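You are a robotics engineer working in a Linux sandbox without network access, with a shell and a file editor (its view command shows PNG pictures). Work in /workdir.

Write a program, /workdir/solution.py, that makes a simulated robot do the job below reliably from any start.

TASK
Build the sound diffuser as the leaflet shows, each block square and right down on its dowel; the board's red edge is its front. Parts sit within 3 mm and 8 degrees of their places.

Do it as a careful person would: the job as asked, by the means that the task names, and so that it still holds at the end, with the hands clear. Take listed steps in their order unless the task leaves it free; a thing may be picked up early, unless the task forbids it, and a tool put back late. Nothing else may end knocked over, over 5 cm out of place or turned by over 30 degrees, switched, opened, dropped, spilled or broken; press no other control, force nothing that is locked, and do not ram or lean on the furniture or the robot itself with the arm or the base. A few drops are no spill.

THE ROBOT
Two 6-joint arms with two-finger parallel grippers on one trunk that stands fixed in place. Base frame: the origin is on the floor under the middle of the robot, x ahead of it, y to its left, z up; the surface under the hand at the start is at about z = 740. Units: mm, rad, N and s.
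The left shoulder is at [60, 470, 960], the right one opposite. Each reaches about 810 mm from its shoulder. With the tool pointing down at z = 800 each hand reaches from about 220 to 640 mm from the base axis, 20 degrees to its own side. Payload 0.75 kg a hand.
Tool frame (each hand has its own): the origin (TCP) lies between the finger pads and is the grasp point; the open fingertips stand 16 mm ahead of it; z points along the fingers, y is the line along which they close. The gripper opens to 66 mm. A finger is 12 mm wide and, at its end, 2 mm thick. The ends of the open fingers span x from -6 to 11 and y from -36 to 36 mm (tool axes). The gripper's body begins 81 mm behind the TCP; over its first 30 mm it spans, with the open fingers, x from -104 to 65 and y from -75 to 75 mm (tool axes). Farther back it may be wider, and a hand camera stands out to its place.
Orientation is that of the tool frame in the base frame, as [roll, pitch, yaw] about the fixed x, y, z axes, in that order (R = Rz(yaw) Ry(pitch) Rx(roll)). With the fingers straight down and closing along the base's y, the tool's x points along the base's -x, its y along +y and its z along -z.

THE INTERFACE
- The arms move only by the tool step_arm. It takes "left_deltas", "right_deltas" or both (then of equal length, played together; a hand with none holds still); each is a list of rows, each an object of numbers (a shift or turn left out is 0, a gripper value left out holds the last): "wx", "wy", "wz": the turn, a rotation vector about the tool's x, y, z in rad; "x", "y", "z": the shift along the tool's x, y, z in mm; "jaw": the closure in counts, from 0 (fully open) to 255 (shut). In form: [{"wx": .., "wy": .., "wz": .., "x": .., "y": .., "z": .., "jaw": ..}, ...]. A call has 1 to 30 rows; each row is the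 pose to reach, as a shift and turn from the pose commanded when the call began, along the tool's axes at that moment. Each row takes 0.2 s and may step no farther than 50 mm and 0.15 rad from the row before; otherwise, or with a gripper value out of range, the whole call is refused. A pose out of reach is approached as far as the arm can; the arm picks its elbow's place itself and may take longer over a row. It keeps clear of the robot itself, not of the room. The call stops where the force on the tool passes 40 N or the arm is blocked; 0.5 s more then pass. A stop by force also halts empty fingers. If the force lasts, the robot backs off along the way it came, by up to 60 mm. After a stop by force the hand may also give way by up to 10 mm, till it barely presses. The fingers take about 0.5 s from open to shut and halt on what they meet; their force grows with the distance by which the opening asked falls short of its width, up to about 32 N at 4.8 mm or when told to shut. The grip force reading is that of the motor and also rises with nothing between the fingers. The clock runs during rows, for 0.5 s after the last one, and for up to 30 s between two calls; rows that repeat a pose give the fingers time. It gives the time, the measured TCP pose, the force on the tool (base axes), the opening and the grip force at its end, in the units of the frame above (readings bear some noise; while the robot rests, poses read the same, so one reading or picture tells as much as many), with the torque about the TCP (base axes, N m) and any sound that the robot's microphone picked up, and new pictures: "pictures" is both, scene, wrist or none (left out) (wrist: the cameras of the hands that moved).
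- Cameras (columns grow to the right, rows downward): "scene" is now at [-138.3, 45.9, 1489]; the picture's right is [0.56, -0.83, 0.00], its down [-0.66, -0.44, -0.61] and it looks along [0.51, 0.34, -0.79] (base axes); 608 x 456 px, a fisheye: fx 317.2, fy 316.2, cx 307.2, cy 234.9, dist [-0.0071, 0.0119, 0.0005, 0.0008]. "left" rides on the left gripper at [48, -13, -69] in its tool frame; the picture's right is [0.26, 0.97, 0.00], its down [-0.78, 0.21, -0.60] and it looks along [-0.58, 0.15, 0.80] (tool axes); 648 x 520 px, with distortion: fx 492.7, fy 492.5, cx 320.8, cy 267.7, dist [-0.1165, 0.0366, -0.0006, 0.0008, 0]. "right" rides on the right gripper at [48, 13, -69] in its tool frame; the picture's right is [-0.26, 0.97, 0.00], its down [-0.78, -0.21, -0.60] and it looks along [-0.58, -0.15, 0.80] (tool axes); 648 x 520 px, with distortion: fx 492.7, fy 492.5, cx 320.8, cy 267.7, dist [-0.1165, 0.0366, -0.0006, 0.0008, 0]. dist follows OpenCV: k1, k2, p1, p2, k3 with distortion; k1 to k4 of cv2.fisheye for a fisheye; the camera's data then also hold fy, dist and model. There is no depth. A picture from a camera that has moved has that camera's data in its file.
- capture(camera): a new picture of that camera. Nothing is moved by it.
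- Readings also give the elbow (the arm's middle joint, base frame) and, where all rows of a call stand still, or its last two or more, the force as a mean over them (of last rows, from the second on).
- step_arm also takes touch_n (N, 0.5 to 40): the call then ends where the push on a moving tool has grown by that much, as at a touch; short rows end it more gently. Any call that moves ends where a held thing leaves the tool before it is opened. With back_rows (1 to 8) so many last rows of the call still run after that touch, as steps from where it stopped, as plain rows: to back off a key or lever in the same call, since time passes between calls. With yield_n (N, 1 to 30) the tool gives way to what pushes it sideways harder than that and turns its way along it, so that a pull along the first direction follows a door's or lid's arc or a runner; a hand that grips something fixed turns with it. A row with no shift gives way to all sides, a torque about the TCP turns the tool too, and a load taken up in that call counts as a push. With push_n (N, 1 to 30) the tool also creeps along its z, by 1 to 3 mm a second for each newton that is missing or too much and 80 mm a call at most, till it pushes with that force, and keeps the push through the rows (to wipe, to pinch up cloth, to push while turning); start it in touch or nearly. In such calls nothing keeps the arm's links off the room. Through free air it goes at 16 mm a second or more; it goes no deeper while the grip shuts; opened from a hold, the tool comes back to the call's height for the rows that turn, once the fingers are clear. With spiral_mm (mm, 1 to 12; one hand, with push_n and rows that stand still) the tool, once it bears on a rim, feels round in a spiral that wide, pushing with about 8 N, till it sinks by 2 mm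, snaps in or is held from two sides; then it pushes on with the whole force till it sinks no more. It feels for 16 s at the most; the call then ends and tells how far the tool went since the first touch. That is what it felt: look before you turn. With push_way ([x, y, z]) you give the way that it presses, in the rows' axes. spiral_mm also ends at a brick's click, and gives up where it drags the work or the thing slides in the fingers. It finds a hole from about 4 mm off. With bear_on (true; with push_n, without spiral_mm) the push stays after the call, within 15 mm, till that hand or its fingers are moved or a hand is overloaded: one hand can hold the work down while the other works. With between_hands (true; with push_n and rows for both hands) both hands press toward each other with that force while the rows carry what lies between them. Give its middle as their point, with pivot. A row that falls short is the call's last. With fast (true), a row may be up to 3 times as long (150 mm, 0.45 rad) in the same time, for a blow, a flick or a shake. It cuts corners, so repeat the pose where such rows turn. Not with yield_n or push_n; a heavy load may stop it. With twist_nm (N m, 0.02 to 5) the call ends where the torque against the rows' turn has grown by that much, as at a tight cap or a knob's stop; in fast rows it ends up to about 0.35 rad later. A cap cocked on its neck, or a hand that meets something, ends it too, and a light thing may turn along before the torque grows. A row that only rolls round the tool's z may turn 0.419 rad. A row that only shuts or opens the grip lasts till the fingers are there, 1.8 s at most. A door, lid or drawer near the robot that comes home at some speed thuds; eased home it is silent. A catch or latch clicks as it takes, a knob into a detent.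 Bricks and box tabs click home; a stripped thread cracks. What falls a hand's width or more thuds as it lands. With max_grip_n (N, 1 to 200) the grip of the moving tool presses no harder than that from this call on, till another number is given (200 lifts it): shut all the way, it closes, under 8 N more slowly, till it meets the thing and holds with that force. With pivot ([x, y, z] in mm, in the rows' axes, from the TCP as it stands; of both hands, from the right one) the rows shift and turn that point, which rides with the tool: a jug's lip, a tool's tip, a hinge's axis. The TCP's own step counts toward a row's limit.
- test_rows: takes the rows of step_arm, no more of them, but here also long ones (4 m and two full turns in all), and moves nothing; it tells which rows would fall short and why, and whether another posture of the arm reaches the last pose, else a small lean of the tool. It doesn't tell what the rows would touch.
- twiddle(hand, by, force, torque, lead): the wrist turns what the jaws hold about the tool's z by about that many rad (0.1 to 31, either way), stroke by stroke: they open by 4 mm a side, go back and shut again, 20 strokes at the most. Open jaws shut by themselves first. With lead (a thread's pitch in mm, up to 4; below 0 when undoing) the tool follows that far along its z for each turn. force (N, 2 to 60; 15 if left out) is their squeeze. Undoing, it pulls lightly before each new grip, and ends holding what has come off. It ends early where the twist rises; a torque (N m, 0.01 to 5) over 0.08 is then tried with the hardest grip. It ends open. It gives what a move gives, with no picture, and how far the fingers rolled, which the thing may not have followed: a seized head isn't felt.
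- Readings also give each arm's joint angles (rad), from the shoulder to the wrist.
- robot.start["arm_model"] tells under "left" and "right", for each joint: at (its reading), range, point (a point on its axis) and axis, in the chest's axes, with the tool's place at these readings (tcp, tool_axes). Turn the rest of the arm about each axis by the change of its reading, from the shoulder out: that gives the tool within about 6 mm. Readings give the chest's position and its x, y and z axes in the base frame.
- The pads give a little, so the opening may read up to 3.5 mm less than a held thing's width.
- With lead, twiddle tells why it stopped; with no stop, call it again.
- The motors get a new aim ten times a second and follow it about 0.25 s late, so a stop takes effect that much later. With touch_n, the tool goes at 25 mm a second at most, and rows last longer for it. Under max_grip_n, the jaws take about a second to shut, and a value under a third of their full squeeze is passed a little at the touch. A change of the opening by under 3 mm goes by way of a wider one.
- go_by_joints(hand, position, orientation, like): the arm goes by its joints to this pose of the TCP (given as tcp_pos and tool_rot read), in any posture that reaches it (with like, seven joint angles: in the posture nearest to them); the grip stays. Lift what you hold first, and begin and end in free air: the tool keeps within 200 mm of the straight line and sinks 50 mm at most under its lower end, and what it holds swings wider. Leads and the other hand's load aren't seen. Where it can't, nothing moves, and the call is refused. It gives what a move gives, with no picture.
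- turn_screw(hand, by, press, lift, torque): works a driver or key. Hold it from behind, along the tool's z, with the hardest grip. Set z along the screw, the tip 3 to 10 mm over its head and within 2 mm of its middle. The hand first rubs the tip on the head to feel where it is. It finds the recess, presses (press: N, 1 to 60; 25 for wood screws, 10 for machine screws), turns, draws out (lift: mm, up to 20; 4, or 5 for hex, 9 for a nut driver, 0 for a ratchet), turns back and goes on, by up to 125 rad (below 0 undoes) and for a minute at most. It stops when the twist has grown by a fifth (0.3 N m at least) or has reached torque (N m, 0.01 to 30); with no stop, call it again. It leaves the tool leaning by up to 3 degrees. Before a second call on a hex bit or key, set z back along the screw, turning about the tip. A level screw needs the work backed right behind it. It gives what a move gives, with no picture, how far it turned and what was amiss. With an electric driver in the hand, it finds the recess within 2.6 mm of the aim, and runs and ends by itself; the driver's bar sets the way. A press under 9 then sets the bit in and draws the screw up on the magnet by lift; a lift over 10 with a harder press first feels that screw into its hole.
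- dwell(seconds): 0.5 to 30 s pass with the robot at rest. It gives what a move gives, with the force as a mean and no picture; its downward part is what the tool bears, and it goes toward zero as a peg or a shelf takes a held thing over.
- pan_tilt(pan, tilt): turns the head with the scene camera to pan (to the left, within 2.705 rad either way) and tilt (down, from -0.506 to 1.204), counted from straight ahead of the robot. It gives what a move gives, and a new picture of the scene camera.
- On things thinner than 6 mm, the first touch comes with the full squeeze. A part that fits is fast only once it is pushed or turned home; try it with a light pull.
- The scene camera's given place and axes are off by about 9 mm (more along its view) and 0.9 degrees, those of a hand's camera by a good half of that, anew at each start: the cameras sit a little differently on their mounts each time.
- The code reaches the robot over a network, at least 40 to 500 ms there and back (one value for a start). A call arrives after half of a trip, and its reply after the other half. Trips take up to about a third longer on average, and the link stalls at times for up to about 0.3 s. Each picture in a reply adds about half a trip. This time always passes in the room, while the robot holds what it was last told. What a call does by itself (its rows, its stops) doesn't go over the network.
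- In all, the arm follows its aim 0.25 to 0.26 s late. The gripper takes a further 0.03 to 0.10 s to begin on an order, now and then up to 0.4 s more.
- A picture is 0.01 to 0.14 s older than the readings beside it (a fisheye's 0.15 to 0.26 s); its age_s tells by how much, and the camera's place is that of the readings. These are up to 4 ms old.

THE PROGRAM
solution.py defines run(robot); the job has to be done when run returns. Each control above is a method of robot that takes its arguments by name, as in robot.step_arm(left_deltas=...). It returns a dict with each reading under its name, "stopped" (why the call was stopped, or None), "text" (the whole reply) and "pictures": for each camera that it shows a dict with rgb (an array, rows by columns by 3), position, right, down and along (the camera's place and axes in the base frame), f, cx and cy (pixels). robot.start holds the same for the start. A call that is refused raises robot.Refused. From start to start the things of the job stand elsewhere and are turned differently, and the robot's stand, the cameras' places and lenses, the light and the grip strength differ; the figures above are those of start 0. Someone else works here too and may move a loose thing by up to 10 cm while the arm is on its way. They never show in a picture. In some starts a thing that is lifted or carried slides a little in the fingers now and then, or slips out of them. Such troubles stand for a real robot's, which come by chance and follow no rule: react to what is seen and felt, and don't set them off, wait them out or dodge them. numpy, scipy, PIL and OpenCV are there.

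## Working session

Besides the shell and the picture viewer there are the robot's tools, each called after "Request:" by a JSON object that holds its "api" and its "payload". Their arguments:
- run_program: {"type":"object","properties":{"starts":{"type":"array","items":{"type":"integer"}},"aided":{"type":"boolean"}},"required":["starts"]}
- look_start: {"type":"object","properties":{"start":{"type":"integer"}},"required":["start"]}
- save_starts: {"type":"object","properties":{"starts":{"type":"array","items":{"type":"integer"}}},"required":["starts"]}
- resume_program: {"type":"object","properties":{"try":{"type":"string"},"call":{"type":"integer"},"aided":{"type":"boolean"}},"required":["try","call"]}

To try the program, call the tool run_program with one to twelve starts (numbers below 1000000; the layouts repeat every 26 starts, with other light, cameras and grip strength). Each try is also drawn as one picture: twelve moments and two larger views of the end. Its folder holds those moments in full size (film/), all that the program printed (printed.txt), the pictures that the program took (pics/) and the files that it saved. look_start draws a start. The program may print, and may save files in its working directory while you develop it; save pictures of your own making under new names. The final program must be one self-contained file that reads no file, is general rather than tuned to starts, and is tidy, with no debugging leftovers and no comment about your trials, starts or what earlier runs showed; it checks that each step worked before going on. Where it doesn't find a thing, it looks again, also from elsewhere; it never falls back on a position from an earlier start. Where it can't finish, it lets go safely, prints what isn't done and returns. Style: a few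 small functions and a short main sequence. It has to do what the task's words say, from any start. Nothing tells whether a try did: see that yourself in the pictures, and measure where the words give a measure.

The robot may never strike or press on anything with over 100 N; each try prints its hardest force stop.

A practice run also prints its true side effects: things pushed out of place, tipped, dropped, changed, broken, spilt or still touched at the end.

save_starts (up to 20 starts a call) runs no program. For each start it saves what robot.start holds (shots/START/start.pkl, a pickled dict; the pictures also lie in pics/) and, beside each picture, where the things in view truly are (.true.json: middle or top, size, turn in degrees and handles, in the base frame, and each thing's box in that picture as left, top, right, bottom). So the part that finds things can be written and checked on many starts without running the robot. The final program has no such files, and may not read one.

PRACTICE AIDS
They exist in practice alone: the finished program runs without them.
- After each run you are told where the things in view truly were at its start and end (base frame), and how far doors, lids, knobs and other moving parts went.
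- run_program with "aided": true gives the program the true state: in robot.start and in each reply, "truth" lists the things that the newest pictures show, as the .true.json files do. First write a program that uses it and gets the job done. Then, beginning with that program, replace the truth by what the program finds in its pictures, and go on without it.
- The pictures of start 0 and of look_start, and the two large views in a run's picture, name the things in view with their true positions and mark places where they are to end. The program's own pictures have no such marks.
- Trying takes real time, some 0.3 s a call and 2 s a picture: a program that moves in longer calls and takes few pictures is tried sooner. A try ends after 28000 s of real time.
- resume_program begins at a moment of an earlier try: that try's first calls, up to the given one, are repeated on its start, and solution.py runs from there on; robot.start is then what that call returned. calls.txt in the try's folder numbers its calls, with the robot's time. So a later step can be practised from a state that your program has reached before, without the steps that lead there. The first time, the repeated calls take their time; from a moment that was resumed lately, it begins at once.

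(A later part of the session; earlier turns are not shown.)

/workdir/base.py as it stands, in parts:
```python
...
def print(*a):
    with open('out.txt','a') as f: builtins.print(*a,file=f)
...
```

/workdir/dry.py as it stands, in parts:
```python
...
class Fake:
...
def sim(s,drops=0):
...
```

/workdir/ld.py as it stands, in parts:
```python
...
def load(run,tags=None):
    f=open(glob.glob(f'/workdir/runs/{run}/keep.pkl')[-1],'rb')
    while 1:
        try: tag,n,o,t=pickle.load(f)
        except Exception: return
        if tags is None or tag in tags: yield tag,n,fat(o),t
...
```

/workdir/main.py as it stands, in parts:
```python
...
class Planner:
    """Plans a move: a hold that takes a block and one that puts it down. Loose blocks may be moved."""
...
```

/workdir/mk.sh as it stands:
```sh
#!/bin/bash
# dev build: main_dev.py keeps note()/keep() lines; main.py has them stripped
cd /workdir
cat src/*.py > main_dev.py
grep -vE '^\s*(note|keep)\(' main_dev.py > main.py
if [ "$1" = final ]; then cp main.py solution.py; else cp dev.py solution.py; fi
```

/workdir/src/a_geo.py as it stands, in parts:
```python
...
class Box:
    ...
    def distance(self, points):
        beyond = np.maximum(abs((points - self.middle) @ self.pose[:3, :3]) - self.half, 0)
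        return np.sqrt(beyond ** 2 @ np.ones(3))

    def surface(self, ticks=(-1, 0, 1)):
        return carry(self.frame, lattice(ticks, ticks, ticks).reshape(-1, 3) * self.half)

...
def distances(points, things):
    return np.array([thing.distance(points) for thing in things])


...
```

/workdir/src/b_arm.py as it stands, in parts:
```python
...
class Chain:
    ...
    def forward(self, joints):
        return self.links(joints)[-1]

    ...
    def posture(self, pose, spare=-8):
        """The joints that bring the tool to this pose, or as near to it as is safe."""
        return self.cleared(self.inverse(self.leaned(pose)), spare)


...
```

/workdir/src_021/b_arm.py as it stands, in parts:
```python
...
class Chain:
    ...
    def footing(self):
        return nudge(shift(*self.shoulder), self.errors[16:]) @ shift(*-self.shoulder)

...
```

```bash
cd /workdir && cat dry.py && cat src/c_view.py src/d_find.py
```

```text
"""kinematic dry run with perfect vision"""
from ld import *
import time,traceback
from simplan import kit_of
LP=pickle.load(open('lamps.pkl','rb')); L0=pickle.load(open('lamp115.pkl','rb'))
S0=pickle.load(open('shots/0/start.pkl','rb'))
RANGE={n:np.delete(np.array(S0['arm_model'][n]['range']),2,0) for n in ('left','right')}
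class Fake:
    class Refused(Exception): pass
    def __init__(s,start,lamp,world,rng,drops):
        s.c={n:Chain(n) for n in ('left','right')}; s.c['left'].lamp=lamp[:len(lamp)//3]; s.c['left'].lamp_doubt=0; s.world=world; s.rng=rng; s.drops=drops; s.drop=None
        s.q={n:np.delete(np.array(start[n+'_joint angles']),2) for n in s.c}; s.w={n:66. for n in s.c}; s.held={}; s.t=0; s.worst={}; s.start=s.reply(); s.ev=[]; s.risk=[]
    def reply(s):
        r=dict(stopped=None,text='',time=s.t)
        for n,c in s.c.items():
            P=c.forward(s.q[n]); r.update({n+'_tcp_pos':P[:3,3],n+'_tool_rot':Rotation.from_matrix(P[:3,:3]).as_euler('xyz'),n+'_joint angles':np.insert(s.q[n],2,0),n+'_width':s.w[n],n+'_ft_force':[0,0,0]})
        return r
    def low(s,k,v):
        if v<s.worst.get(k,(1e9,))[0]: s.worst[k]=(round(float(v),2),[f.name for f in traceback.extract_stack() if 'main_dev' in f.filename][1:-2],len(s.ev))
    def go(s,n,P):
        c=s.c[n]; s.low('reach',605.9-norm(c.wrist(P))); q=c.inverse(P); s.low('jump',-abs(q-s.q[n]).max()); s.q[n]=q; s.t+=.2
        s.low('range',min((q-RANGE[n][:,0]).min(),(RANGE[n][:,1]-q).min())); s.low('lamp',c.lamp_gap(q) if s.t>10 else 99)
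        H=carry(P,hand_points(float(max(46,round(s.w[n]))))); b=s.held.get(n,(None,))[0]; oth=[x for x in s.world if x is not b]
        s.low('hand',min(distances(H,oth).min(),H[:,2].min()-740)); s.low('fence',distances(H,s.fences).min())
        if b:
            b.pose=P@s.held[n][1]; core=carry(b.frame,lattice(*[np.linspace(-1,1,5)]*3).reshape(-1,3)*(b.half-3)); s.low('load',min(distances(core,oth).min(),core[:,2].min()-740)); s.low('over',inset(s.ground,b.middle))
            if any(f.name=='travel' for f in traceback.extract_stack()):
                s.risk.append((b.bottom-740,np.exp(-(inset(s.ground,b.middle)+30)/(.6*max(1,b.bottom-740)))))
                if norm(P[:2,3]-s.last[:2,3])>3: s.low('pass',min(distances(H,oth).min(),distances(core,oth).min()-3))
        s.last=P
        A=[np.vstack([carry(s.c[m].links(s.q[m])[k],x.reshape(-1,3)) for k,x in BALLS.items()]+[s.c[m].forward(s.q[m])[:3,3]]) for m in s.c]; s.low('arms',cdist(*A).min()-42)
    def step_arm(s,**kw):
        (k,rows),=kw.items(); n=k[:-7]; P0=s.c[n].forward(s.q[n]); assert len(rows)<=30; s.t+=.9
        for r in rows:
            P=P0@nudge(np.eye(4),[r[x] for x in 'x y z wx wy wz'.split()]); s.go(n,P)
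            if 'jaw' in r:
                s.w[n]=np.interp(r['jaw'],(0,60,110,255),(66,50,38,0))
                if r['jaw']==255:
                    b=min(s.world[1:],key=lambda b:b.distance((P@PINCH)[:3,3])); s.w[n]=37.
                    if n not in s.held: s.drop=s.rng.integers(5,40) if s.rng.random()<s.drops else None
                    s.held[n]=(b,inv(P)@b.pose)
                else: s.held.pop(n,0)
            elif n in s.held and s.drop is not None:
                s.drop-=1
                if s.drop<0:
                    b=s.held.pop(n)[0]; s.w[n]=0; s.drop=None
                    while 1:
                        p=s.rng.uniform(s.ground.min(0),s.ground.max(0)); ly=s.rng.random()<.7; x=resting(b.kind,*p,s.rng.uniform(0,7),ly)
                        if not ly and s.rng.random()<.5: x.pose=x.frame@turn('x',np.pi)@shift(z=-x.half[2])
                        if inset(s.ground,x.middle)>0 and distances(carry(x.frame,lattice(*[np.linspace(-1,1,7)]*3).reshape(-1,3)*x.half),[o for o in s.world if o is not b]+s.fences).min()>3: break
                    b.pose=x.pose; s.ev.append(f'DROP({b.middle[0]:.0f},{b.middle[1]:.0f},{b.pose[2,2]:.0f})')
        return s.reply()
    def go_by_joints(s,hand,position,orientation,like):
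        for q in np.linspace(s.q[hand],np.delete(like,2),20): s.go(hand,s.c[hand].forward(q))
        return s.reply()
    def dwell(s,seconds): s.t+=1; return s.reply()
    def capture(s,camera): s.t+=.5; return S0
def sim(s,drops=0):
    board,B=layout(s); rng=np.random.default_rng(s); lamp=pickle.load(open('lamps3.pkl','rb'))[s%26]; t=time.time()
    if s>=26:
        lamp[:,:2]+=rng.normal(0,7,2); m=nudge(board.pose,rng.normal(0,[4,4,0,0,0,.01]))@inv(board.pose)
        for b in B+[board]: b.pose=m@b.pose
    R=Fake(pickle.load(open(f'shots/{s%26}/start.pkl','rb')),lamp,[board]+B,rng,drops); R.ground=np.vstack([b.surface() for b in R.world])[:,:2]; R.fences=fences(R.ground)[1:3]+kit_of(s); M.find_kit=lambda v:kit_of(s)
    M.FRICTION=M.FRICTION*0; M.DROOP=M.DROOP*0
    def scan(job): job.arms[0].lamp=lamp+np.r_[rng.normal(0,10,2),0]; return board.pose
    M.scan_room=scan; M.find_lamp=lambda *a:lamp; M.table_grey=lambda v:np.ones(3); M.calibrate=lambda *a:copy.copy(board); M.fit=lambda *a,**k:np.ones(50,bool); M.is_reversed=lambda *a:False
    M.Job.check_ground=lambda *a:None; M.find_blocks=lambda v,k,w:[copy.copy(b) for b in B if b.bottom<750]
    def note(*a):
        if a[0]=='MOVE': R.ev.append(a[1][0].upper() if a[-1] is True else a[1][0]+a[2][0])
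        if a[0]=='TROUBLE' and 'slipped' not in str(a[1]): R.ev.append(f'<{str(a[1])[:30]}>')
    M.note=note; M.print=lambda *a:None
    try: M.run(R)
    except Exception: R.ev.append(traceback.format_exc()[-600:])
    ok=all(min(norm(b.pose[:3,3]-carry(board.pose,p)) for b in B if b.kind==k and b.upright)<1 for k,p in CELLS)
    lim=dict(reach=1,jump=-.45,range=.01,lamp=19,hand=1,fence=1,load=2,over=-5,arms=40,**{'pass':15})
    return f"{s} {'ok' if ok else 'FAIL'} {R.t:.0f}s cpu{time.time()-t:.0f} rows{len(R.risk)} high{np.mean([r[0]>95 for r in R.risk]):.2f} risk{np.mean([r[1] for r in R.risk]):.3f} "+' '.join(R.ev if drops or not ok else [e for e in R.ev if len(e)>2]+[f'n{len(R.ev)}'])+' '+str({k:v for k,v in R.worst.items() if v[0]<lim[k]})
if __name__=='__main__':
    import multiprocessing as mp
    for r in mp.Pool(2).imap(functools.partial(sim,drops=float(sys.argv[1])),[int(a) for a in sys.argv[2:] if int(a)%26!=23]): print(r,flush=True)
# ---------------------------------------------------------------- pictures

WORK_AREA = ((200.0, 790.0), (-270.0, 500.0))
# The lamp's shade: the height of its mouth, and its radius at several depths.
SHADE_HEIGHT, SHADE = 1301.0, ((0, 84), (25, 67), (50, 52), (85, 40), (116, 25))


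class Picture:
    """A picture with its lens and the camera's pose."""

    def __init__(self, picture):
        self.lens, self.grey = picture, None
        self.pose = shift(*picture["position"])
        self.pose[:3, :3] = np.c_[picture["right"], picture["down"], picture["along"]]
        self.clear = np.pad(np.ones(np.subtract(self.rgb.shape[:2], 8), np.uint8), 4)

    @property
    def rgb(self):
        return np.asarray(self.lens["rgb"], np.float32)

    @property
    def eye(self):
        return self.pose[:3, 3]

    def colours(self):
        """The pixels that have each colour. Hues look deeper in the gloom."""
        grey = table_grey([self]) if self.grey is None else self.grey
        red, green, blue = cv2.split(np.log((cv2.GaussianBlur(self.rgb, (0, 0), 1.2) / grey + 0.02)))
        warm, yellow, gloom = red - green, green - blue, 0.3 * np.clip(-1.2 - green, 0, 1)
        masks = {"cream": (yellow > 0.17) & (warm < 0.75 * yellow) & (warm > -0.05),
                 "orange": (warm > 0.48) & (yellow > 0.5 * warm),
                 "teal": warm < -0.22,
                 "brown": (warm > 0.14) & (warm < 0.5 + gloom) & (abs(yellow - 0.85 * warm) < 0.5 * warm)}
        masks["shadow"] = masks["cream"] & (green < -0.7)
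        masks["red"] = (warm > 0.22) & (abs(yellow) < 0.3 * warm)
        return {kind: mask.astype(np.uint8) for kind, mask in masks.items()}

    def project(self, points, pose=None):
        local = carry(inv(self.pose if pose is None else pose), points)
        flat = local[..., :2] / np.maximum(local[..., 2:], 1)
        radius, k = norm(flat, axis=-1, keepdims=True) + 1e-9, self.lens["dist"]
        if self.lens["model"] == "fisheye":
            angle = np.arctan(radius)
            flat = flat / radius * angle * np.polyval(np.r_[k[::-1], 1], angle ** 2)
        else:
            square, skew = np.minimum(radius, 1.5) ** 2, np.array([k[3], k[2]])
            flat = (flat * (np.polyval([k[4], k[1], k[0], 1], square) + 2 * (flat @ skew)[..., None])
                    + square * skew)
        return flat * [self.lens["f"], self.lens["fy"]] + [self.lens["cx"], self.lens["cy"]]

    def at(self, image, points):
        return pixels(image, self.project(points))

    def shows(self, points, boxes=(), margin=1.5):
        seen = self.at(self.clear, points) > 0.99
        for box in boxes:
            seen &= ~box.hides(self.eye, points, margin)
        return seen


class View(Picture):
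    """A picture from a hand's camera."""

    def __init__(self, arm, picture):
        super().__init__(picture)
        self.arm, self.readings, self.width = arm, arm.readings(), arm.read("width")
        self.frame, self.load = self.clear, arm.load
        self.locate()

    def locate(self):
        """Places the camera, and masks the fingers and their load, by the arm's calibration."""
        self.pose = self.arm.corrected(*self.readings) @ self.arm.mount
        self.grey, self.clear = self.arm.grey, self.frame.copy()
        shapes = [[outer[1] + 900 * unit(outer[0] - outer[1]), outer[1], inner[0],
                   inner[0] + 900 * unit(inner[1] - inner[0])]
                  for outer, _, inner in self.project(finger_edges(self.width), self.arm.mount)]
        shapes += [self.project(self.load.surface(), self.arm.mount)] if self.load else []
        for shape in map(cv2.convexHull, map(np.int32, shapes)):
            cv2.fillPoly(self.clear, [shape], 0)
            cv2.polylines(self.clear, [shape], True, 0, 12)


def pixels(image, places):
    """The image's values at pixel places of any shape; zero outside of it."""
    flat = np.clip(places.reshape(-1, 2), -9, 9999).astype(np.float32)
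    rows = np.pad(flat, ((0, 512 - len(flat) % 512), (0, 0))).reshape(-1, 512, 2)
    values = cv2.remap(image, rows, None, cv2.INTER_LINEAR).reshape((-1,) + image.shape[2:])
    return values[:len(flat)].reshape(places.shape[:-1] + image.shape[2:])


def plane(z, step):
    return lattice(*(np.arange(*span, step) for span in WORK_AREA), [z])[:, :, 0]


def table_grey(pictures):
    grid = lattice(np.arange(310, 680, 10), np.arange(-70, 390, 10), [TABLE]).reshape(-1, 3)
    rgb = np.vstack([each.at(cv2.blur(each.rgb, (5, 5)), grid[each.shows(grid)]) for each in pictures]) + 1
    return np.median(rgb / rgb[:, 1:2], axis=0) * np.median(rgb[:, 1])


def along_edges(edges, count):
    """Points spread along each edge, with the edge's direction at each."""
    part = ((np.arange(count) + 0.5) / count)[:, None]
    points = edges[:, None, 0] * (1 - part) + edges[:, None, 1] * part
    return points.reshape(-1, 3), np.repeat(unit(edges[:, 1] - edges[:, 0]), count, 0)


def find_edges(rgb, places, normals, span, mask=None):
    """Seeks an edge along each normal, if given one where the mask ends. Gives offsets and contrasts."""
    offsets = np.arange(-span - 5, span + 5.1, 0.5)
    grid = (places[:, None, None] + offsets[:, None, None] * normals[:, None, None]
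            + np.arange(-4, 5)[:, None] * (normals[:, ::-1] * [-1, 1])[:, None, None])
    grid = np.clip(grid, 0, np.subtract(rgb.shape[1::-1], 1))
    profile = pixels(rgb, grid).mean(2)
    slope = (ndimage.gaussian_filter1d(profile, 2, axis=1, order=1)
             / (ndimage.gaussian_filter1d(profile, 12, axis=1) + 6))
    shade = slope.mean(2)
    contrast = 7 * np.sqrt(shade ** 2 + 4 * ((slope - shade[..., None]) ** 2).sum(2))
    peaks = (contrast == ndimage.maximum_filter1d(contrast, 3, axis=1)) & (abs(offsets) <= span)
    if mask is not None:
        window = np.r_[[1] * 8, [0] * 13] / 8
        inside, outside = (ndimage.correlate1d(pixels(mask, grid).mean(2), each, mode="nearest")
                           for each in (window, window[::-1]))
        peaks &= inside - outside * (contrast < 0.25) > 0.55
    best = np.maximum((contrast * peaks / (1 + (offsets / span) ** 2)).argmax(1), 1)
    rows = np.arange(len(best))
    before, here, after = (contrast[rows, best + k] for k in (-1, 0, 1))
    fine = np.clip((before - after) / np.minimum(before - 2 * here + after, -1e-9), -1, 1) / 4
    return offsets[best] + fine, here * peaks[rows, best]


def dowel_heads(picture, guesses, span):
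    """Centres each guess on a bright disc within span. Gives the points and which were found."""
    bright = picture.rgb @ np.float32([0.6, 1, -0.6]) + 6
    ticks = np.arange(-span - 7, span + 7.1, 0.5)
    patch = lattice(ticks, ticks, [0])[:, :, 0]
    values = ndimage.gaussian_filter(picture.at(bright, guesses[:, None, None] + patch), (0, 4, 4))
    values *= norm(patch, axis=2) <= span
    points = guesses + patch.reshape(-1, 3)[values.reshape(len(guesses), -1).argmax(1)]
    patch = patch[norm(patch, axis=2) < 7]
    radius = norm(patch, axis=1)
    for _ in range(3):
        values = picture.at(bright, points[:, None] + patch)
        values /= np.maximum(np.median(values[:, radius < 2], axis=1, keepdims=True), 1)
        weights = np.clip((values - 0.55) / 0.15, 0, 1) * (radius < 5.5)
        points = points + weights @ patch / np.maximum(weights.sum(1, keepdims=True), 1)
    area = weights.sum(1) / 4
    return points, (area > 28) & (area < 64)


def find_board(picture):
    """The board's pose and its dowels' heads, by the dowels' pattern and the red edge, or None."""
    grid = plane(TABLE + DOWEL_HEADS[0, 2], 2)
    bright = np.log(picture.at(picture.rgb @ np.float32([0.6, 1, -0.6]), grid).clip(0) + 12)
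    ring = abs(np.hypot(*np.mgrid[-5:6, -5:6]) - 4.5) < 0.5
    spots = ndimage.gaussian_filter(bright, 0.8) - ndimage.percentile_filter(bright, 85, footprint=ring)
    heads = grid[(spots == ndimage.maximum_filter(spots, 9)) & (spots > 0.15) & picture.shows(grid)]
    strip = lattice(np.arange(-70, 71, 20), np.arange(-95, -74, 2), [BOARD_SIZE[2]])[:, :, 0]
    best, most = None, 8
    for a, b in itertools.permutations(heads, 2):
        if abs(norm(b - a) - 2 * PITCH) > 9:
            continue
        for dowel in DOWEL_HEADS[[0, 1, 4, 5, 8, 9, 12]]:
            pose = shift(*a) @ turn("z", heading(b - a)) @ shift(*-dowel)
            apart = norm(carry(pose, DOWEL_HEADS)[:, None] - heads, axis=2)
            score = np.clip(1 - (apart.min(1) / 14) ** 2, 0, 1).sum()
            if score > most:
                rgb = picture.at(picture.rgb, carry(pose, strip)) + 5
                if np.sum((rgb[..., 0] / rgb[..., 1]).max(1) > 1.6) >= 4:
                    best, most = (pose, heads[apart.argmin(1)], apart.min(1) < 12), score
    return best


def find_lamp(picture, slack):
< truncated lines 255-272 >
...] for left in (0, 40, 80)]) if score > 0.25 else None


# ---------------------------------------------------------------- calibration

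def sight_board(view):
    """The camera's pose in the board's frame, if nearly all dowels are in the picture."""
    found = find_board(view)
    if found is None or found[2].sum() < 13:
        return None
    heads, good = dowel_heads(view, found[1], 2)
    good &= found[2]
    if good.sum() < 10:
        return None
    guess, seen = inv(found[0]) @ view.pose, view.project(heads[good])
    fit = least_squares(lambda step: (view.project(DOWEL_HEADS[good], nudge(guess, step)) - seen).ravel(),
                        np.zeros(6), loss="soft_l1", f_scale=0.2, x_scale=[1] * 3 + [0.003] * 3)
    return nudge(guess, fit.x) if np.median(abs(fit.fun)) < 0.3 else None


def sight_fingers(views):
    """Finds the open fingers, which stay put from view to view. Gives a measure of a mount's misfit."""
    view, rgb = views[0], np.mean([view.rgb for view in views], axis=0)
    points, ways = along_edges(finger_edges(WIDE_OPEN).reshape(-1, 2, 3), 10)
    slope = ndimage.gaussian_gradient_magnitude(np.log(rgb.sum(2) + 20), 3)
    ticks = np.arange(-18, 18.1, 1.2)
    shifts = lattice(ticks, ticks, ticks).reshape(-1, 1, 3)
    score = np.sqrt(pixels(slope, view.project(points - shifts, view.arm.bracket))).sum(1)
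    mount = shift(*shifts[score.argmax(), 0]) @ view.arm.bracket

    def misfit(trial):
        return ((view.project(points, trial) - places) * normals).sum(1)[good] - offsets[good]

    for span in (10, 5, 3):
        places = view.project(points, mount)
        normals = unit(view.project(points + 0.1 * ways, mount) - places)[:, ::-1] * [-1, 1]
        offsets, contrast = find_edges(rgb, places, normals, span)
        good = (contrast > 0.15) & (pixels(view.frame, places) > 0.99)
        mount = shift(*least_squares(lambda step: misfit(shift(*step) @ mount), np.zeros(3),
                                     loss="soft_l1").x) @ mount
    return misfit


def calibrate(arms, views, board_pose):
    """Fits both arms' errors and the board's pose to the views. Gives the board."""
    sights = [(view, sight) for view in views if (sight := sight_board(view)) is not None]
    if any(sum(view.arm is arm for view, _ in sights) < 4 for arm in arms):
        raise Trouble("the board shows in too few pictures")
    fingers = [sight_fingers([view for view in views if view.arm is arm]) for arm in arms]
    spread = np.r_[np.tile(ERROR_SPREAD, len(arms)), 50, 50, 0.2]
    heads = shift(z=DOWEL_HEADS[0, 2])

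    def adopt(values):
        for arm, errors in zip(arms, np.split((values * spread)[:-3], len(arms))):
            arm.adopt(errors)
        x, y, yaw = (values * spread)[-3:]
        return nudge(board_pose, [x, y, 0, 0, 0, yaw])

    def misfit(values):
        board = adopt(values)
        parts = [gap(board @ heads, view.arm.corrected(*view.readings) @ view.arm.mount @ inv(sight) @ heads)
                 / np.repeat([0.3, 0.08 * DEG], 3) for view, sight in sights]
        return np.concatenate(parts + [measure(arm.mount) for arm, measure in zip(arms, fingers)] + [values])

    fit = least_squares(misfit, np.zeros(len(spread)), loss="soft_l1", f_scale=2.5, max_nfev=25, ftol=1e-4)
    board = Box("board", adopt(fit.x), BOARD_SIZE)
    for view in views:
        view.locate()
    note("calibrated", len(sights), len(views), fit.nfev, np.round(fit.fun[:6 * len(sights)].reshape(-1, 6).std(0), 2), np.round(np.median(abs(fit.fun[6 * len(sights):-len(spread)])), 2), np.round(fit.x, 1), board.middle, heading(board.pose[:, 0]) / DEG)
    if np.median(abs(fit.fun[:6 * len(sights)])) > 2:
        adopt(0 * fit.x)
        raise Trouble("the pictures of the board do not agree")
    return board


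def viewpoints(arm, point, rolls, ranges, swings):
    """Tool poses from which the point shows between the fingertips, the steepest first."""
    slant = np.arctan2(*(arm.bracket - PINCH)[[0, 2], 3] * [1, -1])
    for lean, swing, roll, distance in itertools.product(range(0, 50, 7), swings, rolls, ranges):
        sight = pointing(heading(point - arm.shoulder) + swing * DEG, lean * DEG)
        pose = (shift(*point) @ sight @ shift(z=-distance) @ turn("z", -arm.sign * roll * DEG)
                @ turn("x", -arm.sign * 8 * DEG) @ turn("y", slant) @ inv(PINCH))
        if pose[2, 3] > TABLE + 165 and 240 < pose[0, 3] < 610 and arm.reaches(pose, 3):
            if pose[2, 2] < -0.65 and np.all(abs(arm.inverse(pose)[[3, 5]]) < [1.0, 2.4]):
                yield pose


def varied(arm, poses, count):
    """So many of the poses, with postures as unlike as can be."""
    joints = np.array([arm.inverse(pose) for pose in poses]) * [3, 3, 2, 1, 1.5, 1]
    chosen = [0]
    while len(chosen) < min(count, len(poses)):
        chosen.append(norm(joints[:, None] - joints[chosen], axis=2).min(1).argmax())
    return [poses[k] for k in sorted(chosen, key=lambda k: joints[k, 5])]


# ---------------------------------------------------------------- finding the blocks

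# How far a fit may move a thing, in mm and rad.
ON_TABLE = np.array([10, 10, 0.01, 1e-4, 1e-4, 0.3])
CLOSE_BY = np.array([2, 2, 1.5, 1e-4, 1e-4, 0.02])
BARELY = np.array([2, 2, 0.1, 1e-4, 1e-4, 0.006])
ON_DOWEL = np.array([0.7, 0.7, 4, 1e-4, 1e-4, 0.05])
ANYHOW = np.array([10, 10, 10, 0.3, 0.3, 0.3])
IN_HAND = np.array([3, 0.3, 3, 0.005, 0.04, 0.005])
# The amplifier kit's parts: how far their middles lie behind its front, their depth and their height.
KIT = ((75, 154, 52), (112, 64, 108), (-57, 40, 70))


def trace(view, box, things, span):
    """Points on the box's visible outline, their normals, and how many mm off the picture has them."""
    points, ways, normals = box.outline(view.eye)
    seen = view.shows(points, but(things, box))
    points, ways, normals = points[seen], ways[seen], normals[seen]
    places = view.project(points)
    across = unit(view.project(points + 0.1 * ways) - places)[:, ::-1] * [-1, 1]
    scale = ((view.project(points + 0.1 * normals) - places) * across).sum(1) * 10
    reach = max(2, round(span * view.lens["f"] / norm(box.middle - view.eye)))
    offsets, contrast = find_edges(view.rgb, places, across * np.sign(scale)[:, None], reach,
                                   view.colours.get(box.kind))
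    offsets /= abs(scale)
    good = (contrast > 0.08) & view.shows(points + offsets[:, None] * normals)
    return points, normals, np.where(good, offsets, np.inf)


def robust_step(rows, offsets, prior, spread, scale):
    """The step that best explains the offsets, held toward the prior; far-off ones count little."""
    good = np.isfinite(offsets)
    rows, offsets, step = rows[good], offsets[good], np.zeros(len(spread))
    for width in (scale, scale / 2, scale / 3, scale / 4):
        weighted = rows.T / (1 + ((offsets - rows @ step) / width) ** 2) ** 2 / (1.2 * width) ** 2
        step = np.linalg.solve(weighted @ rows + np.diag(spread ** -2.0),
                               weighted @ offsets + prior / spread ** 2)
    return step


def fit(views, boxes, things, spread, spans=(6, 3, 1.5), axes=np.eye(3)):
    """Moves the boxes, all as one, onto their outlines in the views. Tells which points match."""
    guess, axes = boxes[0].frame, np.kron(np.eye(2), axes)
    for span in spans:
        traces = [trace(view, box, things, span) for view in views for box in boxes]
        points, normals, offsets = map(np.concatenate, zip(*traces))
        frame, rows = boxes[0].frame, np.c_[normals, np.cross(points - boxes[0].middle, normals)] @ axes
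        step = robust_step(rows, offsets, gap(frame, guess) @ axes, spread, span)
        for box in boxes:
            box.pose = nudge(frame, axes @ step) @ inv(frame) @ box.pose
    return abs(offsets - rows @ step) < 0.6 * span


def share(matches):
    return matches.sum() / max(len(matches), 12)


def refuted(matches):
    return np.sum(~matches) > max(0.55 * len(matches), 15)


def best_views(views, block, things, count=5):
    showing = [view for view in views if view.shows(block.middle, things)]
    return sorted(showing, key=lambda view: unit(block.middle - view.eye)[2])[:count]


def resting(kind, x, y, yaw, lying):
    pose = shift(x, y, TABLE) @ turn("z", yaw)
    if lying:
        pose = pose @ shift(-HEIGHT[kind] / 2, 0, SIDE / 2) @ turn("y", np.pi / 2)
    return Box(kind, pose)


def likely_blocks(views, kind, lying):
    """Blocks of this kind wherever the views agree on a top face of its colour and size."""
    length, height = (HEIGHT[kind], SIDE) if lying else (SIDE, HEIGHT[kind])
    grid, votes, voters = plane(TABLE + height, 2), 0.0, 0.2
    for view in views:
        top, foot = view.project(grid), view.project(grid - [0, 0, height - 4])
        solid = np.uint8(sum(view.colours.values()) >= view.clear)
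        own = pixels(view.colours[kind] & view.clear, top)
        votes = votes + own * (1 - pixels(1 - solid, foot))
        voters = voters + pixels(view.clear, top) * (1 - 0.7 * (pixels(solid, top) > own))
    agreed, scores, yaws = np.float32(votes / voters), [], np.arange(0, 180 if lying else 90, 6) * DEG
    ticks = np.arange(-int(length / 4) - 12, int(length / 4) + 13) * 2
    for yaw in yaws:
        beyond = (abs(carry(turn("z", -yaw), lattice(ticks, ticks, [0])[:, :, 0]))
                  - [length / 2, SIDE / 2, SIDE]).max(2)
        inside, around = beyond < -1, abs(beyond - 4) < 3
        scores.append(cv2.filter2D(agreed, -1, inside / inside.sum() - around / around.sum()))
    best = np.max(scores, axis=0)
    peaks = (best == ndimage.maximum_filter(best, 17)) & (best > 0.35)
    return [resting(kind, x, y, yaw, lying)
            for (x, y, _), yaw in zip(grid[peaks], yaws[np.argmax(scores, axis=0)[peaks]])]


def find_kit(views):
    """Boxes round the amplifier next door, its transformer and its valves, placed by its red top."""
    grid = plane(TABLE + 50, 2)
    votes = sum(view.at(view.colours["red"] & view.clear, grid) - 0.5 * view.shows(grid) for view in views)
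    labels, _ = ndimage.label(ndimage.binary_opening(votes > 0.5, np.ones((4, 4))))
    sizes = np.bincount(labels.ravel(), labels.ravel() > 0)
    top = grid[labels == sizes.argmax()]
    corner = shift(top[:, 0].min(), top[:, 1].max(), TABLE)
    note("kit", corner[:2, 3], sizes.max())
    return [Box("kit", corner @ shift(back, -156), (depth, 300, height))
            for back, depth, height in KIT if sizes.max() > 500]


def seek_board(views, board, riders):
    """The motion of the board after which the tops of the things on it best have their colours."""
    ticks, tries = np.arange(-120, 121, 4), []
    shifts = lattice(ticks, ticks, [0]).reshape(-1, 1, 3)
    face = lattice((-0.6, 0.6), (-0.6, 0.6), [1]).reshape(-1, 3)
    for yaw in np.arange(-45, 46, 3) * DEG:
        spin = board.pose @ turn("z", yaw) @ inv(board.pose)
        tops = [carry(spin @ box.frame, face * box.half) for box in riders]
        score = sum((view.at(view.colours[box.kind], top + shifts).sum(1)
                     for view in views for box, top in zip(riders, tops)), np.zeros(len(shifts)))
        score = ndimage.gaussian_filter(score.reshape(len(ticks), -1), 1)
        tries.append((score.max(), shift(*shifts[score.argmax(), 0]) @ spin))
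    return max(tries, key=operator.itemgetter(0))[1]


def find_tumbled(views, kind, known, ground):
    """A block of this kind that lies anyhow, on or against other things; or None."""
    corner, step = np.r_[ground.min(0) - 50, TABLE], 6
    grid = lattice(*map(np.arange, corner, np.r_[ground.max(0) + 50, TABLE + 170], [step] * 3))
    likely = sum(view.at(view.colours[kind] & view.clear, grid) for view in views) > 1
    likely[likely] = distances(grid[likely], known).min(0) > 1
    seen = np.array([view.shows(grid[likely], known) for view in views])
    coloured = np.array([view.at(view.colours[kind], grid[likely]) for view in views])
    agreed = np.zeros(likely.shape)
    agreed[likely] = ((seen * coloured).sum(0) / (seen.sum(0) + 0.5)) ** 2
    middle = grid.reshape(-1, 3)[ndimage.gaussian_filter(agreed, 2, mode="constant").argmax()]
    body = lattice((-1, 1), (-1, 1), (-1, 0, 1)).reshape(-1, 3) * (Box(kind, None).half - 3)
    chance, found = np.random.default_rng(0), []
    for _ in range(8):
        frame = shift(*middle)
        for far, wide in ((12, 2.0), (7, 0.4), (4, 0.2), (2, 0.1)):
            steps = chance.normal(0, np.repeat([far, wide], 3), (6000, 6))
            points = Rotation.from_rotvec(steps[:, 3:]).as_matrix() @ frame[:3, :3] @ body.T
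            points += (frame[:3, 3] + steps[:, :3] - corner)[..., None]
            score = ndimage.map_coordinates(agreed, points.swapaxes(0, 1) / step, order=1).sum(1)
            frame = nudge(frame, steps[score.argmax()])
        block = Box(kind, frame @ shift(z=-HEIGHT[kind] / 2))
        if showing := best_views(views, block, known, 8):
            found.append((share(fit(showing, [block], known, ANYHOW, (10, 8, 6, 4, 3, 2))), block))
    note("tumbled", kind, middle, [round(each[0], 2).item() for each in found])
    best, block = max(found, key=operator.itemgetter(0), default=(0, None))
    return block if best > 0.5 else None


def kinds(blocks):
    return collections.Counter(block.kind for block in blocks)


def find_blocks(views, known, wanted):
    """Blocks of the wanted kinds that stand or lie flat on the table, besides the known things."""
    found = []

    def score(block):
        showing = best_views(views, block, known + found)
        if not showing or distances(block.middle, known + found).min() < 10:
            return 0
        return share(fit(showing, [block], known + found, ON_TABLE, (6, 3, 2)))

    likely = [block for kind in wanted for lying in (False, True)
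              for block in likely_blocks(views, kind, lying)]
    for block in sorted(likely, key=score, reverse=True):
        note("candidate", block.kind, block.upright, block.middle, round(score(block), 2))
        if block.kind in wanted - kinds(found) and score(block) > 0.55:
            found.append(block)
    return found


def is_reversed(views, block, things):
    """Whether the block's hole, a spot of light and shade, shows at its head rather than at its foot."""
    ticks, evidence = np.arange(-9, 10), 0.0
    for view, end in itertools.product(views, (1, -1)):
        points = carry(block.frame, lattice(ticks, ticks, [end * block.half[2]])[:, :, 0])
        facing = end * unit(view.eye - points[9, 9]) @ block.pose[:3, 2]
        if facing > 0.3 and view.shows(points, but(things, block)).all():
            face = ndimage.gaussian_filter(np.log(view.at(view.rgb, points).sum(2) + 10), 1.2)[3:-3, 3:-3]
            note("hole", block.kind, block.middle.round(), end, round(facing, 2), round(np.ptp(face), 2)) if np.ptp(face) > 0.5 or abs(block.pose[2, 2]) < 0.7 else 0
            evidence += end * facing * np.clip(np.ptp(face) - 0.2 - 0.4 * facing, -0.3, 0.3)
    return evidence > 0
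```

```bash
cd /workdir && ./mk.sh && export OMP_NUM_THREADS=1 && (timeout 560 python3 dry.py 0.15 1 3 4 6 > /tmp/dA.txt 2>&1 &  timeout 560 python3 dry.py 0.15 7 8 9 10 > /tmp/dB.txt 2>&1; wait); tail -n 30 /tmp/dA.txt /tmp/dB.txt | cut -c1-260
```

```text
==> /tmp/dA.txt <==
1 ok 4220s cpu340 rows928 high0.17 risk0.047 C DROP(526,25,0) C C DROP(555,278,0) C DROP(601,-40,1) bl or br cr DROP(505,338,0) tl DROP(391,75,0) bl bl C DROP(609,286,1) bl C cl DROP(438,274,0) cl C ol tl cr DROP(594,-20,0) cr cl C O O O T T T tr T B B B br B 
3 ok 2160s cpu187 rows668 high0.18 risk0.034 C C C DROP(453,-67,-1) C bl tl cl C O or O ol O DROP(411,-103,0) or O T T T T B bl B br B br B {'lamp': (17.71, ['build', 'put', 'travel', 'haul'], 19), 'load': (1.0, ['build', 'put', 'travel', 'haul'], 7), 'pass': 
4 ok 2192s cpu102 rows634 high0.20 risk0.046 C C DROP(522,327,0) C C tl cl C O or O or O T DROP(453,-25,0) T T T tr T B br B br B bl B {'load': (0.0, ['build', 'put', 'travel', 'haul'], 9), 'pass': (-3.0, ['build', 'put', 'travel', 'haul'], 9)}
6 ok 2569s cpu80 rows653 high0.21 risk0.058 C C C C O O or O DROP(313,-35,0) or O DROP(609,-95,1) or DROP(577,355,0) ol O DROP(372,97,0) O T T T tl T B B br B br B {'lamp': (11.69, ['take_stock', 'survey', 'view', 'look', 'travel', 'travel'], 9), 'load': (0.0,

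==> /tmp/dB.txt <==
7 FAIL 3772s cpu265 rows383 high0.17 risk0.054 C C C tl cl DROP(419,-74,0) tl DROP(590,-53,0) tl cr C or O bl O or O DROP(524,307,0) ol DROP(656,91,0) <no block for the next dowel ca> <no block for the next dowel ca> <no block for the next dowel ca> <no block 
8 ok 2711s cpu130 rows616 high0.19 risk0.040 C C C cr C O O DROP(411,-19,0) O tl ol O T T T T B B br DROP(389,52,0) br B br B DROP(358,37,0) br B DROP(579,-27,0) br B {'pass': (7.86, ['build', 'put', 'travel', 'haul'], 7)}
9 ok 2434s cpu137 rows634 high0.22 risk0.048 C C C C O or O DROP(448,-125,0) or O or ol O T T T tl T B B br B br B DROP(310,-46,0) br B DROP(279,-95,1) B {}
10 ok 2322s cpu84 rows598 high0.24 risk0.066 C C DROP(389,210,1) C C tl C or O ol DROP(442,354,0) or O ol O T T T T B B DROP(382,-25,1) B br B br B {'hand': (0.93, ['build', 'put'], 12), 'load': (-0.79, ['build', 'take', 'follow'], 15)}
```

```bash
cd /workdir && cat /tmp/dA.txt /tmp/dB.txt | sed 's/.*{/{/' | cut -c1-600; cat ld.py
```

```text
{'hand': (0.0, ['build', 'take', 'follow'], 30), 'load': (-0.79, ['build', 'take', 'follow'], 30), 'pass': (14.49, ['build', 'put', 'travel', 'haul'], 15)}
{'lamp': (17.71, ['build', 'put', 'travel', 'haul'], 19), 'load': (1.0, ['build', 'put', 'travel', 'haul'], 7), 'pass': (-2.0, ['build', 'put', 'travel', 'haul'], 7)}
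{'load': (0.0, ['build', 'put', 'travel', 'haul'], 9), 'pass': (-3.0, ['build', 'put', 'travel', 'haul'], 9)}
{'lamp': (11.69, ['take_stock', 'survey', 'view', 'look', 'travel', 'travel'], 9), 'load': (0.0, ['build', 'put', 'travel', 'haul'], 5), 'over': (-8.73, ['build', 'put', 'travel', 'haul'], 10), 'pass': (-3.0, ['build', 'put', 'travel', 'haul'], 5)}
{'lamp': (18.91, ['build', 'take', 'travel', 'travel'], 5), 'pass': (2.77, ['build', 'put', 'travel', 'haul'], 4)}
{'pass': (7.86, ['build', 'put', 'travel', 'haul'], 7)}
{}
{'hand': (0.93, ['build', 'put'], 12), 'load': (-0.79, ['build', 'take', 'follow'], 15)}
import sys,pickle,glob,json,cv2,numpy as np
sys.path.insert(0,'/workdir')
import main_dev as M
from main_dev import *
np.set_printoptions(suppress=True,linewidth=220,precision=2)
M.note=lambda *a: None
M.keep=lambda *a: None
def fat(o):
    if isinstance(o,dict) and o.get('view'):
        v=M.View.__new__(M.View); pic=dict(o['lens']); pic['rgb']=cv2.imdecode(o['png'],1)
        M.Picture.__init__(v,pic); v.arm,v.readings,v.width,v.sight=o['arm'],o['readings'],o['width'],o['sight']; v.frame=v.clear; v.load=o.get('load'); v.arm.grey=getattr(v.arm,'grey',None); fat(v.arm); v.locate(); v.kept=o['pose']; return v
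    if isinstance(o,M.Chain): o.lamp_doubt=getattr(o,'lamp_doubt',0); o.bumps=getattr(o,'bumps',[]); o.adopt(np.r_[o.errors,np.zeros(40)][:len(M.ERROR_SPREAD)])
    if isinstance(o,list): return [fat(x) for x in o]
    return o
def load(run,tags=None):
    f=open(glob.glob(f'/workdir/runs/{run}/keep.pkl')[-1],'rb')
    while 1:
        try: tag,n,o,t=pickle.load(f)
        except Exception: return
        if tags is None or tag in tags: yield tag,n,fat(o),t
KIND={'short cream block':'cream','orange block':'orange','teal block':'teal','tall brown block':'brown'}
def tbox(t):
    p=shift(t['centre'][0],t['centre'][1],t['foot_top_z'][0])@turn('z',t['yaw']*DEG)
    return Box(KIND[t['name']],p) if t['name'] in KIND else Box('board',p,BOARD_SIZE) if 'board' in t['name'] else Box(t['name'],p,tuple(t['size']))
def layout(s):
    T={}
    for c in ['scene','left','right']:
        for t in json.load(open(f'/workdir/shots/{s%26}/pics/000_{c}.true.json'))['things']: T[(t['name'],tuple(t['centre']))]=t
    B=[tbox(t) for t in T.values()]
    return [b for b in B if b.kind=='board'][0],[b for b in B if b.kind in HEIGHT]
def save(name,rgb): cv2.imwrite(f'/workdir/v/{name}.png',np.clip(rgb,0,255).astype(np.uint8)[...,::-1] if rgb.ndim==3 else np.clip(rgb,0,255).astype(np.uint8))
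def tile(ims,cols):
    ims=list(ims)
    while len(ims)%cols: ims.append(ims[0]*0)
    return np.vstack([np.hstack(ims[i:i+cols]) for i in range(0,len(ims),cols)])
def survey(run):
    _,_,(arms,views,board),_=next(load(run,('survey',)))
    for a in arms:
        mine=[v for v in views if v.arm.name==a.name]; a.grey=table_grey(mine)
        for v in mine: v.arm=a; v.locate()
    return arms,views,board
def draw(v,boxes,sc=1,gamma=.6,others=()):
    im=np.ascontiguousarray(cv2.resize(255*(v.rgb/255)**gamma,None,fx=sc,fy=sc,interpolation=cv2.INTER_AREA if sc<1 else cv2.INTER_CUBIC))
    for b in boxes:
        P=b.outline(v.eye)[0] if b.kind!='board' else carry(b.pose,DOWEL_HEADS)
        P=P[v.shows(P,[o for o in list(boxes)+list(others) if o is not b and o.kind!='board'],0)]
        for u in v.project(P): cv2.circle(im,tuple((((u+.5)*sc-.5)*16).round().astype(int)),16,(0,255,0),-1,cv2.LINE_AA,4)
    return np.ascontiguousarray(im[::-1,::-1]) if isinstance(v,M.View) else im
def dtrace(v,boxes,things,span=2,sc=1,mask=False):
    im=255*(v.rgb/255)**.7
    if mask: im[...,2]+=70*v.colours[boxes[0].kind]
    im=np.ascontiguousarray(cv2.resize(im,None,fx=sc,fy=sc,interpolation=cv2.INTER_AREA))
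    for b in boxes:
        P,N,O=trace(v,b,things,span); g=np.isfinite(O)
        for u,ok,o in zip(v.project(P+np.where(g,O,0)[:,None]*N),g,O): cv2.circle(im,tuple((((u+.5)*sc-.5)*16).round().astype(int)),20,((0,255,0) if abs(o)<.6 else (255,255,0)) if ok else (255,0,0),-1,cv2.LINE_AA,4)
    return np.ascontiguousarray(im[::-1,::-1])
```

```bash
cd /workdir && cat > /tmp/q.py <<'E'
import os; os.environ['OMP_NUM_THREADS']='1'
import dry
from dry import *
class Stop(BaseException): pass
op=M.Planner.path; last={}
def path(s,arm,end):
    r=op(s,arm,end); last.update(p=s,arm=arm,end=end,r=r,goal=arm.goal); return r
M.Planner.path=path
ol=Fake.low
def low(s,k,v):
    if k=='pass' and v<8:
        arm=last['arm']; b=s.held[arm.name][0]
        print('pass',v,b.kind,b.middle,b.bottom,[(x.kind,x.middle,x.top) for x in s.world if x is not b and x.distance(b.surface()).min()<15])
        print('goal',last['goal'][:3,3],'end',last['end'][:3,3])
        for t in last['r']:
            real=arm.footing@arm.forward(arm.posture(t,6)); L=Box(b.kind,real@arm.load.pose)
            print(t[:3,3].round(),real[:3,3].round(),round(L.bottom),round(distances(L.surface(np.linspace(-1,1,5)),last['p'].things).min()))
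        raise Stop
    ol(s,k,v)
Fake.low=low
for s in (6,7):
    try: sim(s,.15)
    except Stop: pass
E
OMP_NUM_THREADS=1 python3 - < /tmp/q.py
```

```text
pass -3.0 orange [611.5  271.18 832.11] 804.6516560353612 [('brown', array([572., 275., 790.]), np.float64(840.0))]
goal [633.5  346.11 816.42] end [562.51 159.   850.42]
[634. 346. 856.] [565. 172. 856.] 805 22
[631. 336. 858.] [566. 173. 858.] 806 24
[629. 325. 860.] [567. 174. 860.] 808 26
[627. 315. 862.] [565. 170. 862.] 810 28
[624. 305. 855.] [557. 155. 855.] 806 23
[621. 295. 857.] [554. 151. 857.] 808 25
[618. 285. 859.] [555. 152. 859.] 810 27
[615. 274. 861.] [556. 153. 861.] 811 28
[612. 264. 855.] [560. 159. 855.] 805 22
[608. 254. 856.] [561. 160. 856.] 807 24
[605. 245. 858.] [562. 161. 858.] 809 26
[601. 235. 860.] [562. 162. 860.] 811 28
[596. 225. 854.] [566. 168. 854.] 804 22
[592. 215. 856.] [567. 168. 856.] 806 24
[588. 206. 857.] [565. 164. 857.] 808 25
[583. 196. 859.] [566. 165. 859.] 810 27
[578. 187. 853.] [572. 176. 853.] 804 24
[573. 177. 855.] [570. 172. 855.] 805 24
[568. 168. 857.] [568. 168. 857.] 807 25
[563. 159. 858.] [563. 159. 858.] 809 26
pass 2.765358934171772 teal [570.67 275.5  860.5 ] 822.9999999999998 [('brown', array([616., 260., 790.]), np.float64(840.0))]
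goal [597.44 354.67 841.  ] end [381.92 -20.93 847.  ]
[597. 355. 897.] [552. 225. 897.] 823 21
[595. 332. 897.] [557. 229. 897.] 823 21
[591. 310. 922.] [559. 227. 922.] 848 25
[586. 287. 938.] [563. 230. 938.] 864 30
[581. 265. 939.] [570. 239. 939.] 865 26
[574. 243. 939.] [574. 243. 939.] 865 25
[566. 221. 939.] [566. 221. 939.] 865 31
[557. 199. 924.] [557. 199. 924.] 850 36
[548. 178. 884.] [548. 178. 884.] 810 27
[537. 157. 884.] [537. 157. 884.] 810 27
[525. 137. 885.] [525. 137. 885.] 811 28
[513. 117. 885.] [513. 117. 885.] 811 28
[499.  97. 885.] [499.  97. 885.] 811 28
[485.  78. 877.] [485.  78. 877.] 803 20
[470.  60. 878.] [470.  60. 878.] 804 28
[454.  42. 902.] [454.  42. 902.] 828 28
[437.  26. 902.] [437.  26. 902.] 828 21
[419.   9. 903.] [419.   9. 903.] 829 21
[401.  -6. 903.] [401.  -6. 903.] 828 27
[382. -21. 847.] [382. -21. 847.] 773 44
```

```bash
cd /workdir && diff -r src_031 src
```

```text
diff -r src_031/a_geo.py src/a_geo.py
122,123c122,123
<     def surface(self):
<         return carry(self.frame, lattice(*[(-1, 0, 1)] * 3).reshape(-1, 3) * self.half)
---
>     def surface(self, ticks=(-1, 0, 1)):
>         return carry(self.frame, lattice(ticks, ticks, ticks).reshape(-1, 3) * self.half)
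diff -r src_031/b_arm.py src/b_arm.py
137c137
<     def posture(self, pose):
---
>     def posture(self, pose, spare=-8):
139c139
<         return self.cleared(self.inverse(self.leaned(pose)), -8)
---
>         return self.cleared(self.inverse(self.leaned(pose)), spare)
217a218,220
>     def is_over(self, pose):
>         return norm(gap(self.goal, pose) / [12, 12, np.inf, 0.2, 0.2, 0.2]) < 1
> 
220c223
<         if norm(gap(self.goal, pose) / [12, 12, np.inf, 0.2, 0.2, 0.2]) < 1:
---
>         if self.is_over(pose):
226a230,235
>         self.goal, self.trim = pose, np.zeros(6)
> 
>     def haul(self, pose, path):
>         """Rises to the path, goes along it and comes down to the pose."""
>         up, down = (list(map(self.posture, line(*ends))) for ends in ((self.goal, path[0]), (path[-1], pose)))
>         self.drive(up[1:] + [self.posture(each, 6) for each in path] + down)
diff -r src_031/e_plan.py src/e_plan.py
66a67,76
> def lift_needed(arm, tool, things):
>     """How far the tool has to be raised for the hand and its load to pass the things."""
>     points = np.vstack([hand_points(OPENINGS[0]), arm.load.surface(np.linspace(-1, 1, 5))])
>     for lift in range(0, 180, 8):
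>         raised = arm.footing @ arm.forward(arm.posture(shift(z=lift) @ tool, 6))
>         if distances(carry(raised, points), things).min() > 20:
>             break
>     return lift
> 
> 
214a225,243
> 
>     def risk(self, load):
>         """A measure of how easily the load would tumble off the table if it slipped here."""
>         return np.exp(-(inset(self.ground, load.middle) + 30) / (0.6 * (load.bottom - TABLE)))
> 
>     def path(self, arm, end):
>         """Tool poses that carry the arm's load over to the end, low and away from the table's edges."""
>         ends, paths = (arm.goal, end), []
>         loads = [carry(tool, arm.load.surface())[:, :2] for tool in ends]
>         things = self.things + fences(np.vstack([self.ground] + loads))
>         direct = [arm.footing @ arm.forward(joints) for joints in np.linspace(*map(arm.posture, ends), 20)]
>         bow = np.outer(np.sin(np.linspace(0, np.pi, len(direct))), np.cross(gap(*ends)[:3], UP))
>         for bulge in (0, -0.15, 0.15, -0.3, 0.3, -0.5, 0.5):
>             tools = [shift(*bulge * aside) @ tool for aside, tool in zip(bow, direct)]
>             if not bulge or all(map(arm.reaches, tools[1:-1])):
>                 lifts = ndimage.maximum_filter1d([lift_needed(arm, tool, things) for tool in tools], 3)
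>                 paths.append([shift(z=lift) @ tool for lift, tool in zip(lifts, tools)])
>         return min(paths, key=lambda path: sum(self.risk(Box(arm.load.kind, tool @ arm.load.pose))
>                                                for tool in path))
diff -r src_031/f_job.py src/f_job.py
30c30
<         """Takes the hand and its load to the pose, over everything; the other arm makes way first."""
---
>         """Takes the hand and its load to the pose, clear of everything; the other arm makes way first."""
34,35c34,37
<         top = max([TABLE + 100] + [block.top for block in self.loose + self.seated])
<         arm.travel(pose, top + 15 + (norm(arm.load.surface(), axis=1).max() if arm.load else 40))
---
>         if arm.load and not arm.is_over(pose):
>             arm.haul(pose, self.planner().path(arm, pose))
>         else:
>             arm.travel(pose, 55 + max([TABLE + 100] + [block.top for block in self.loose + self.seated]))
```

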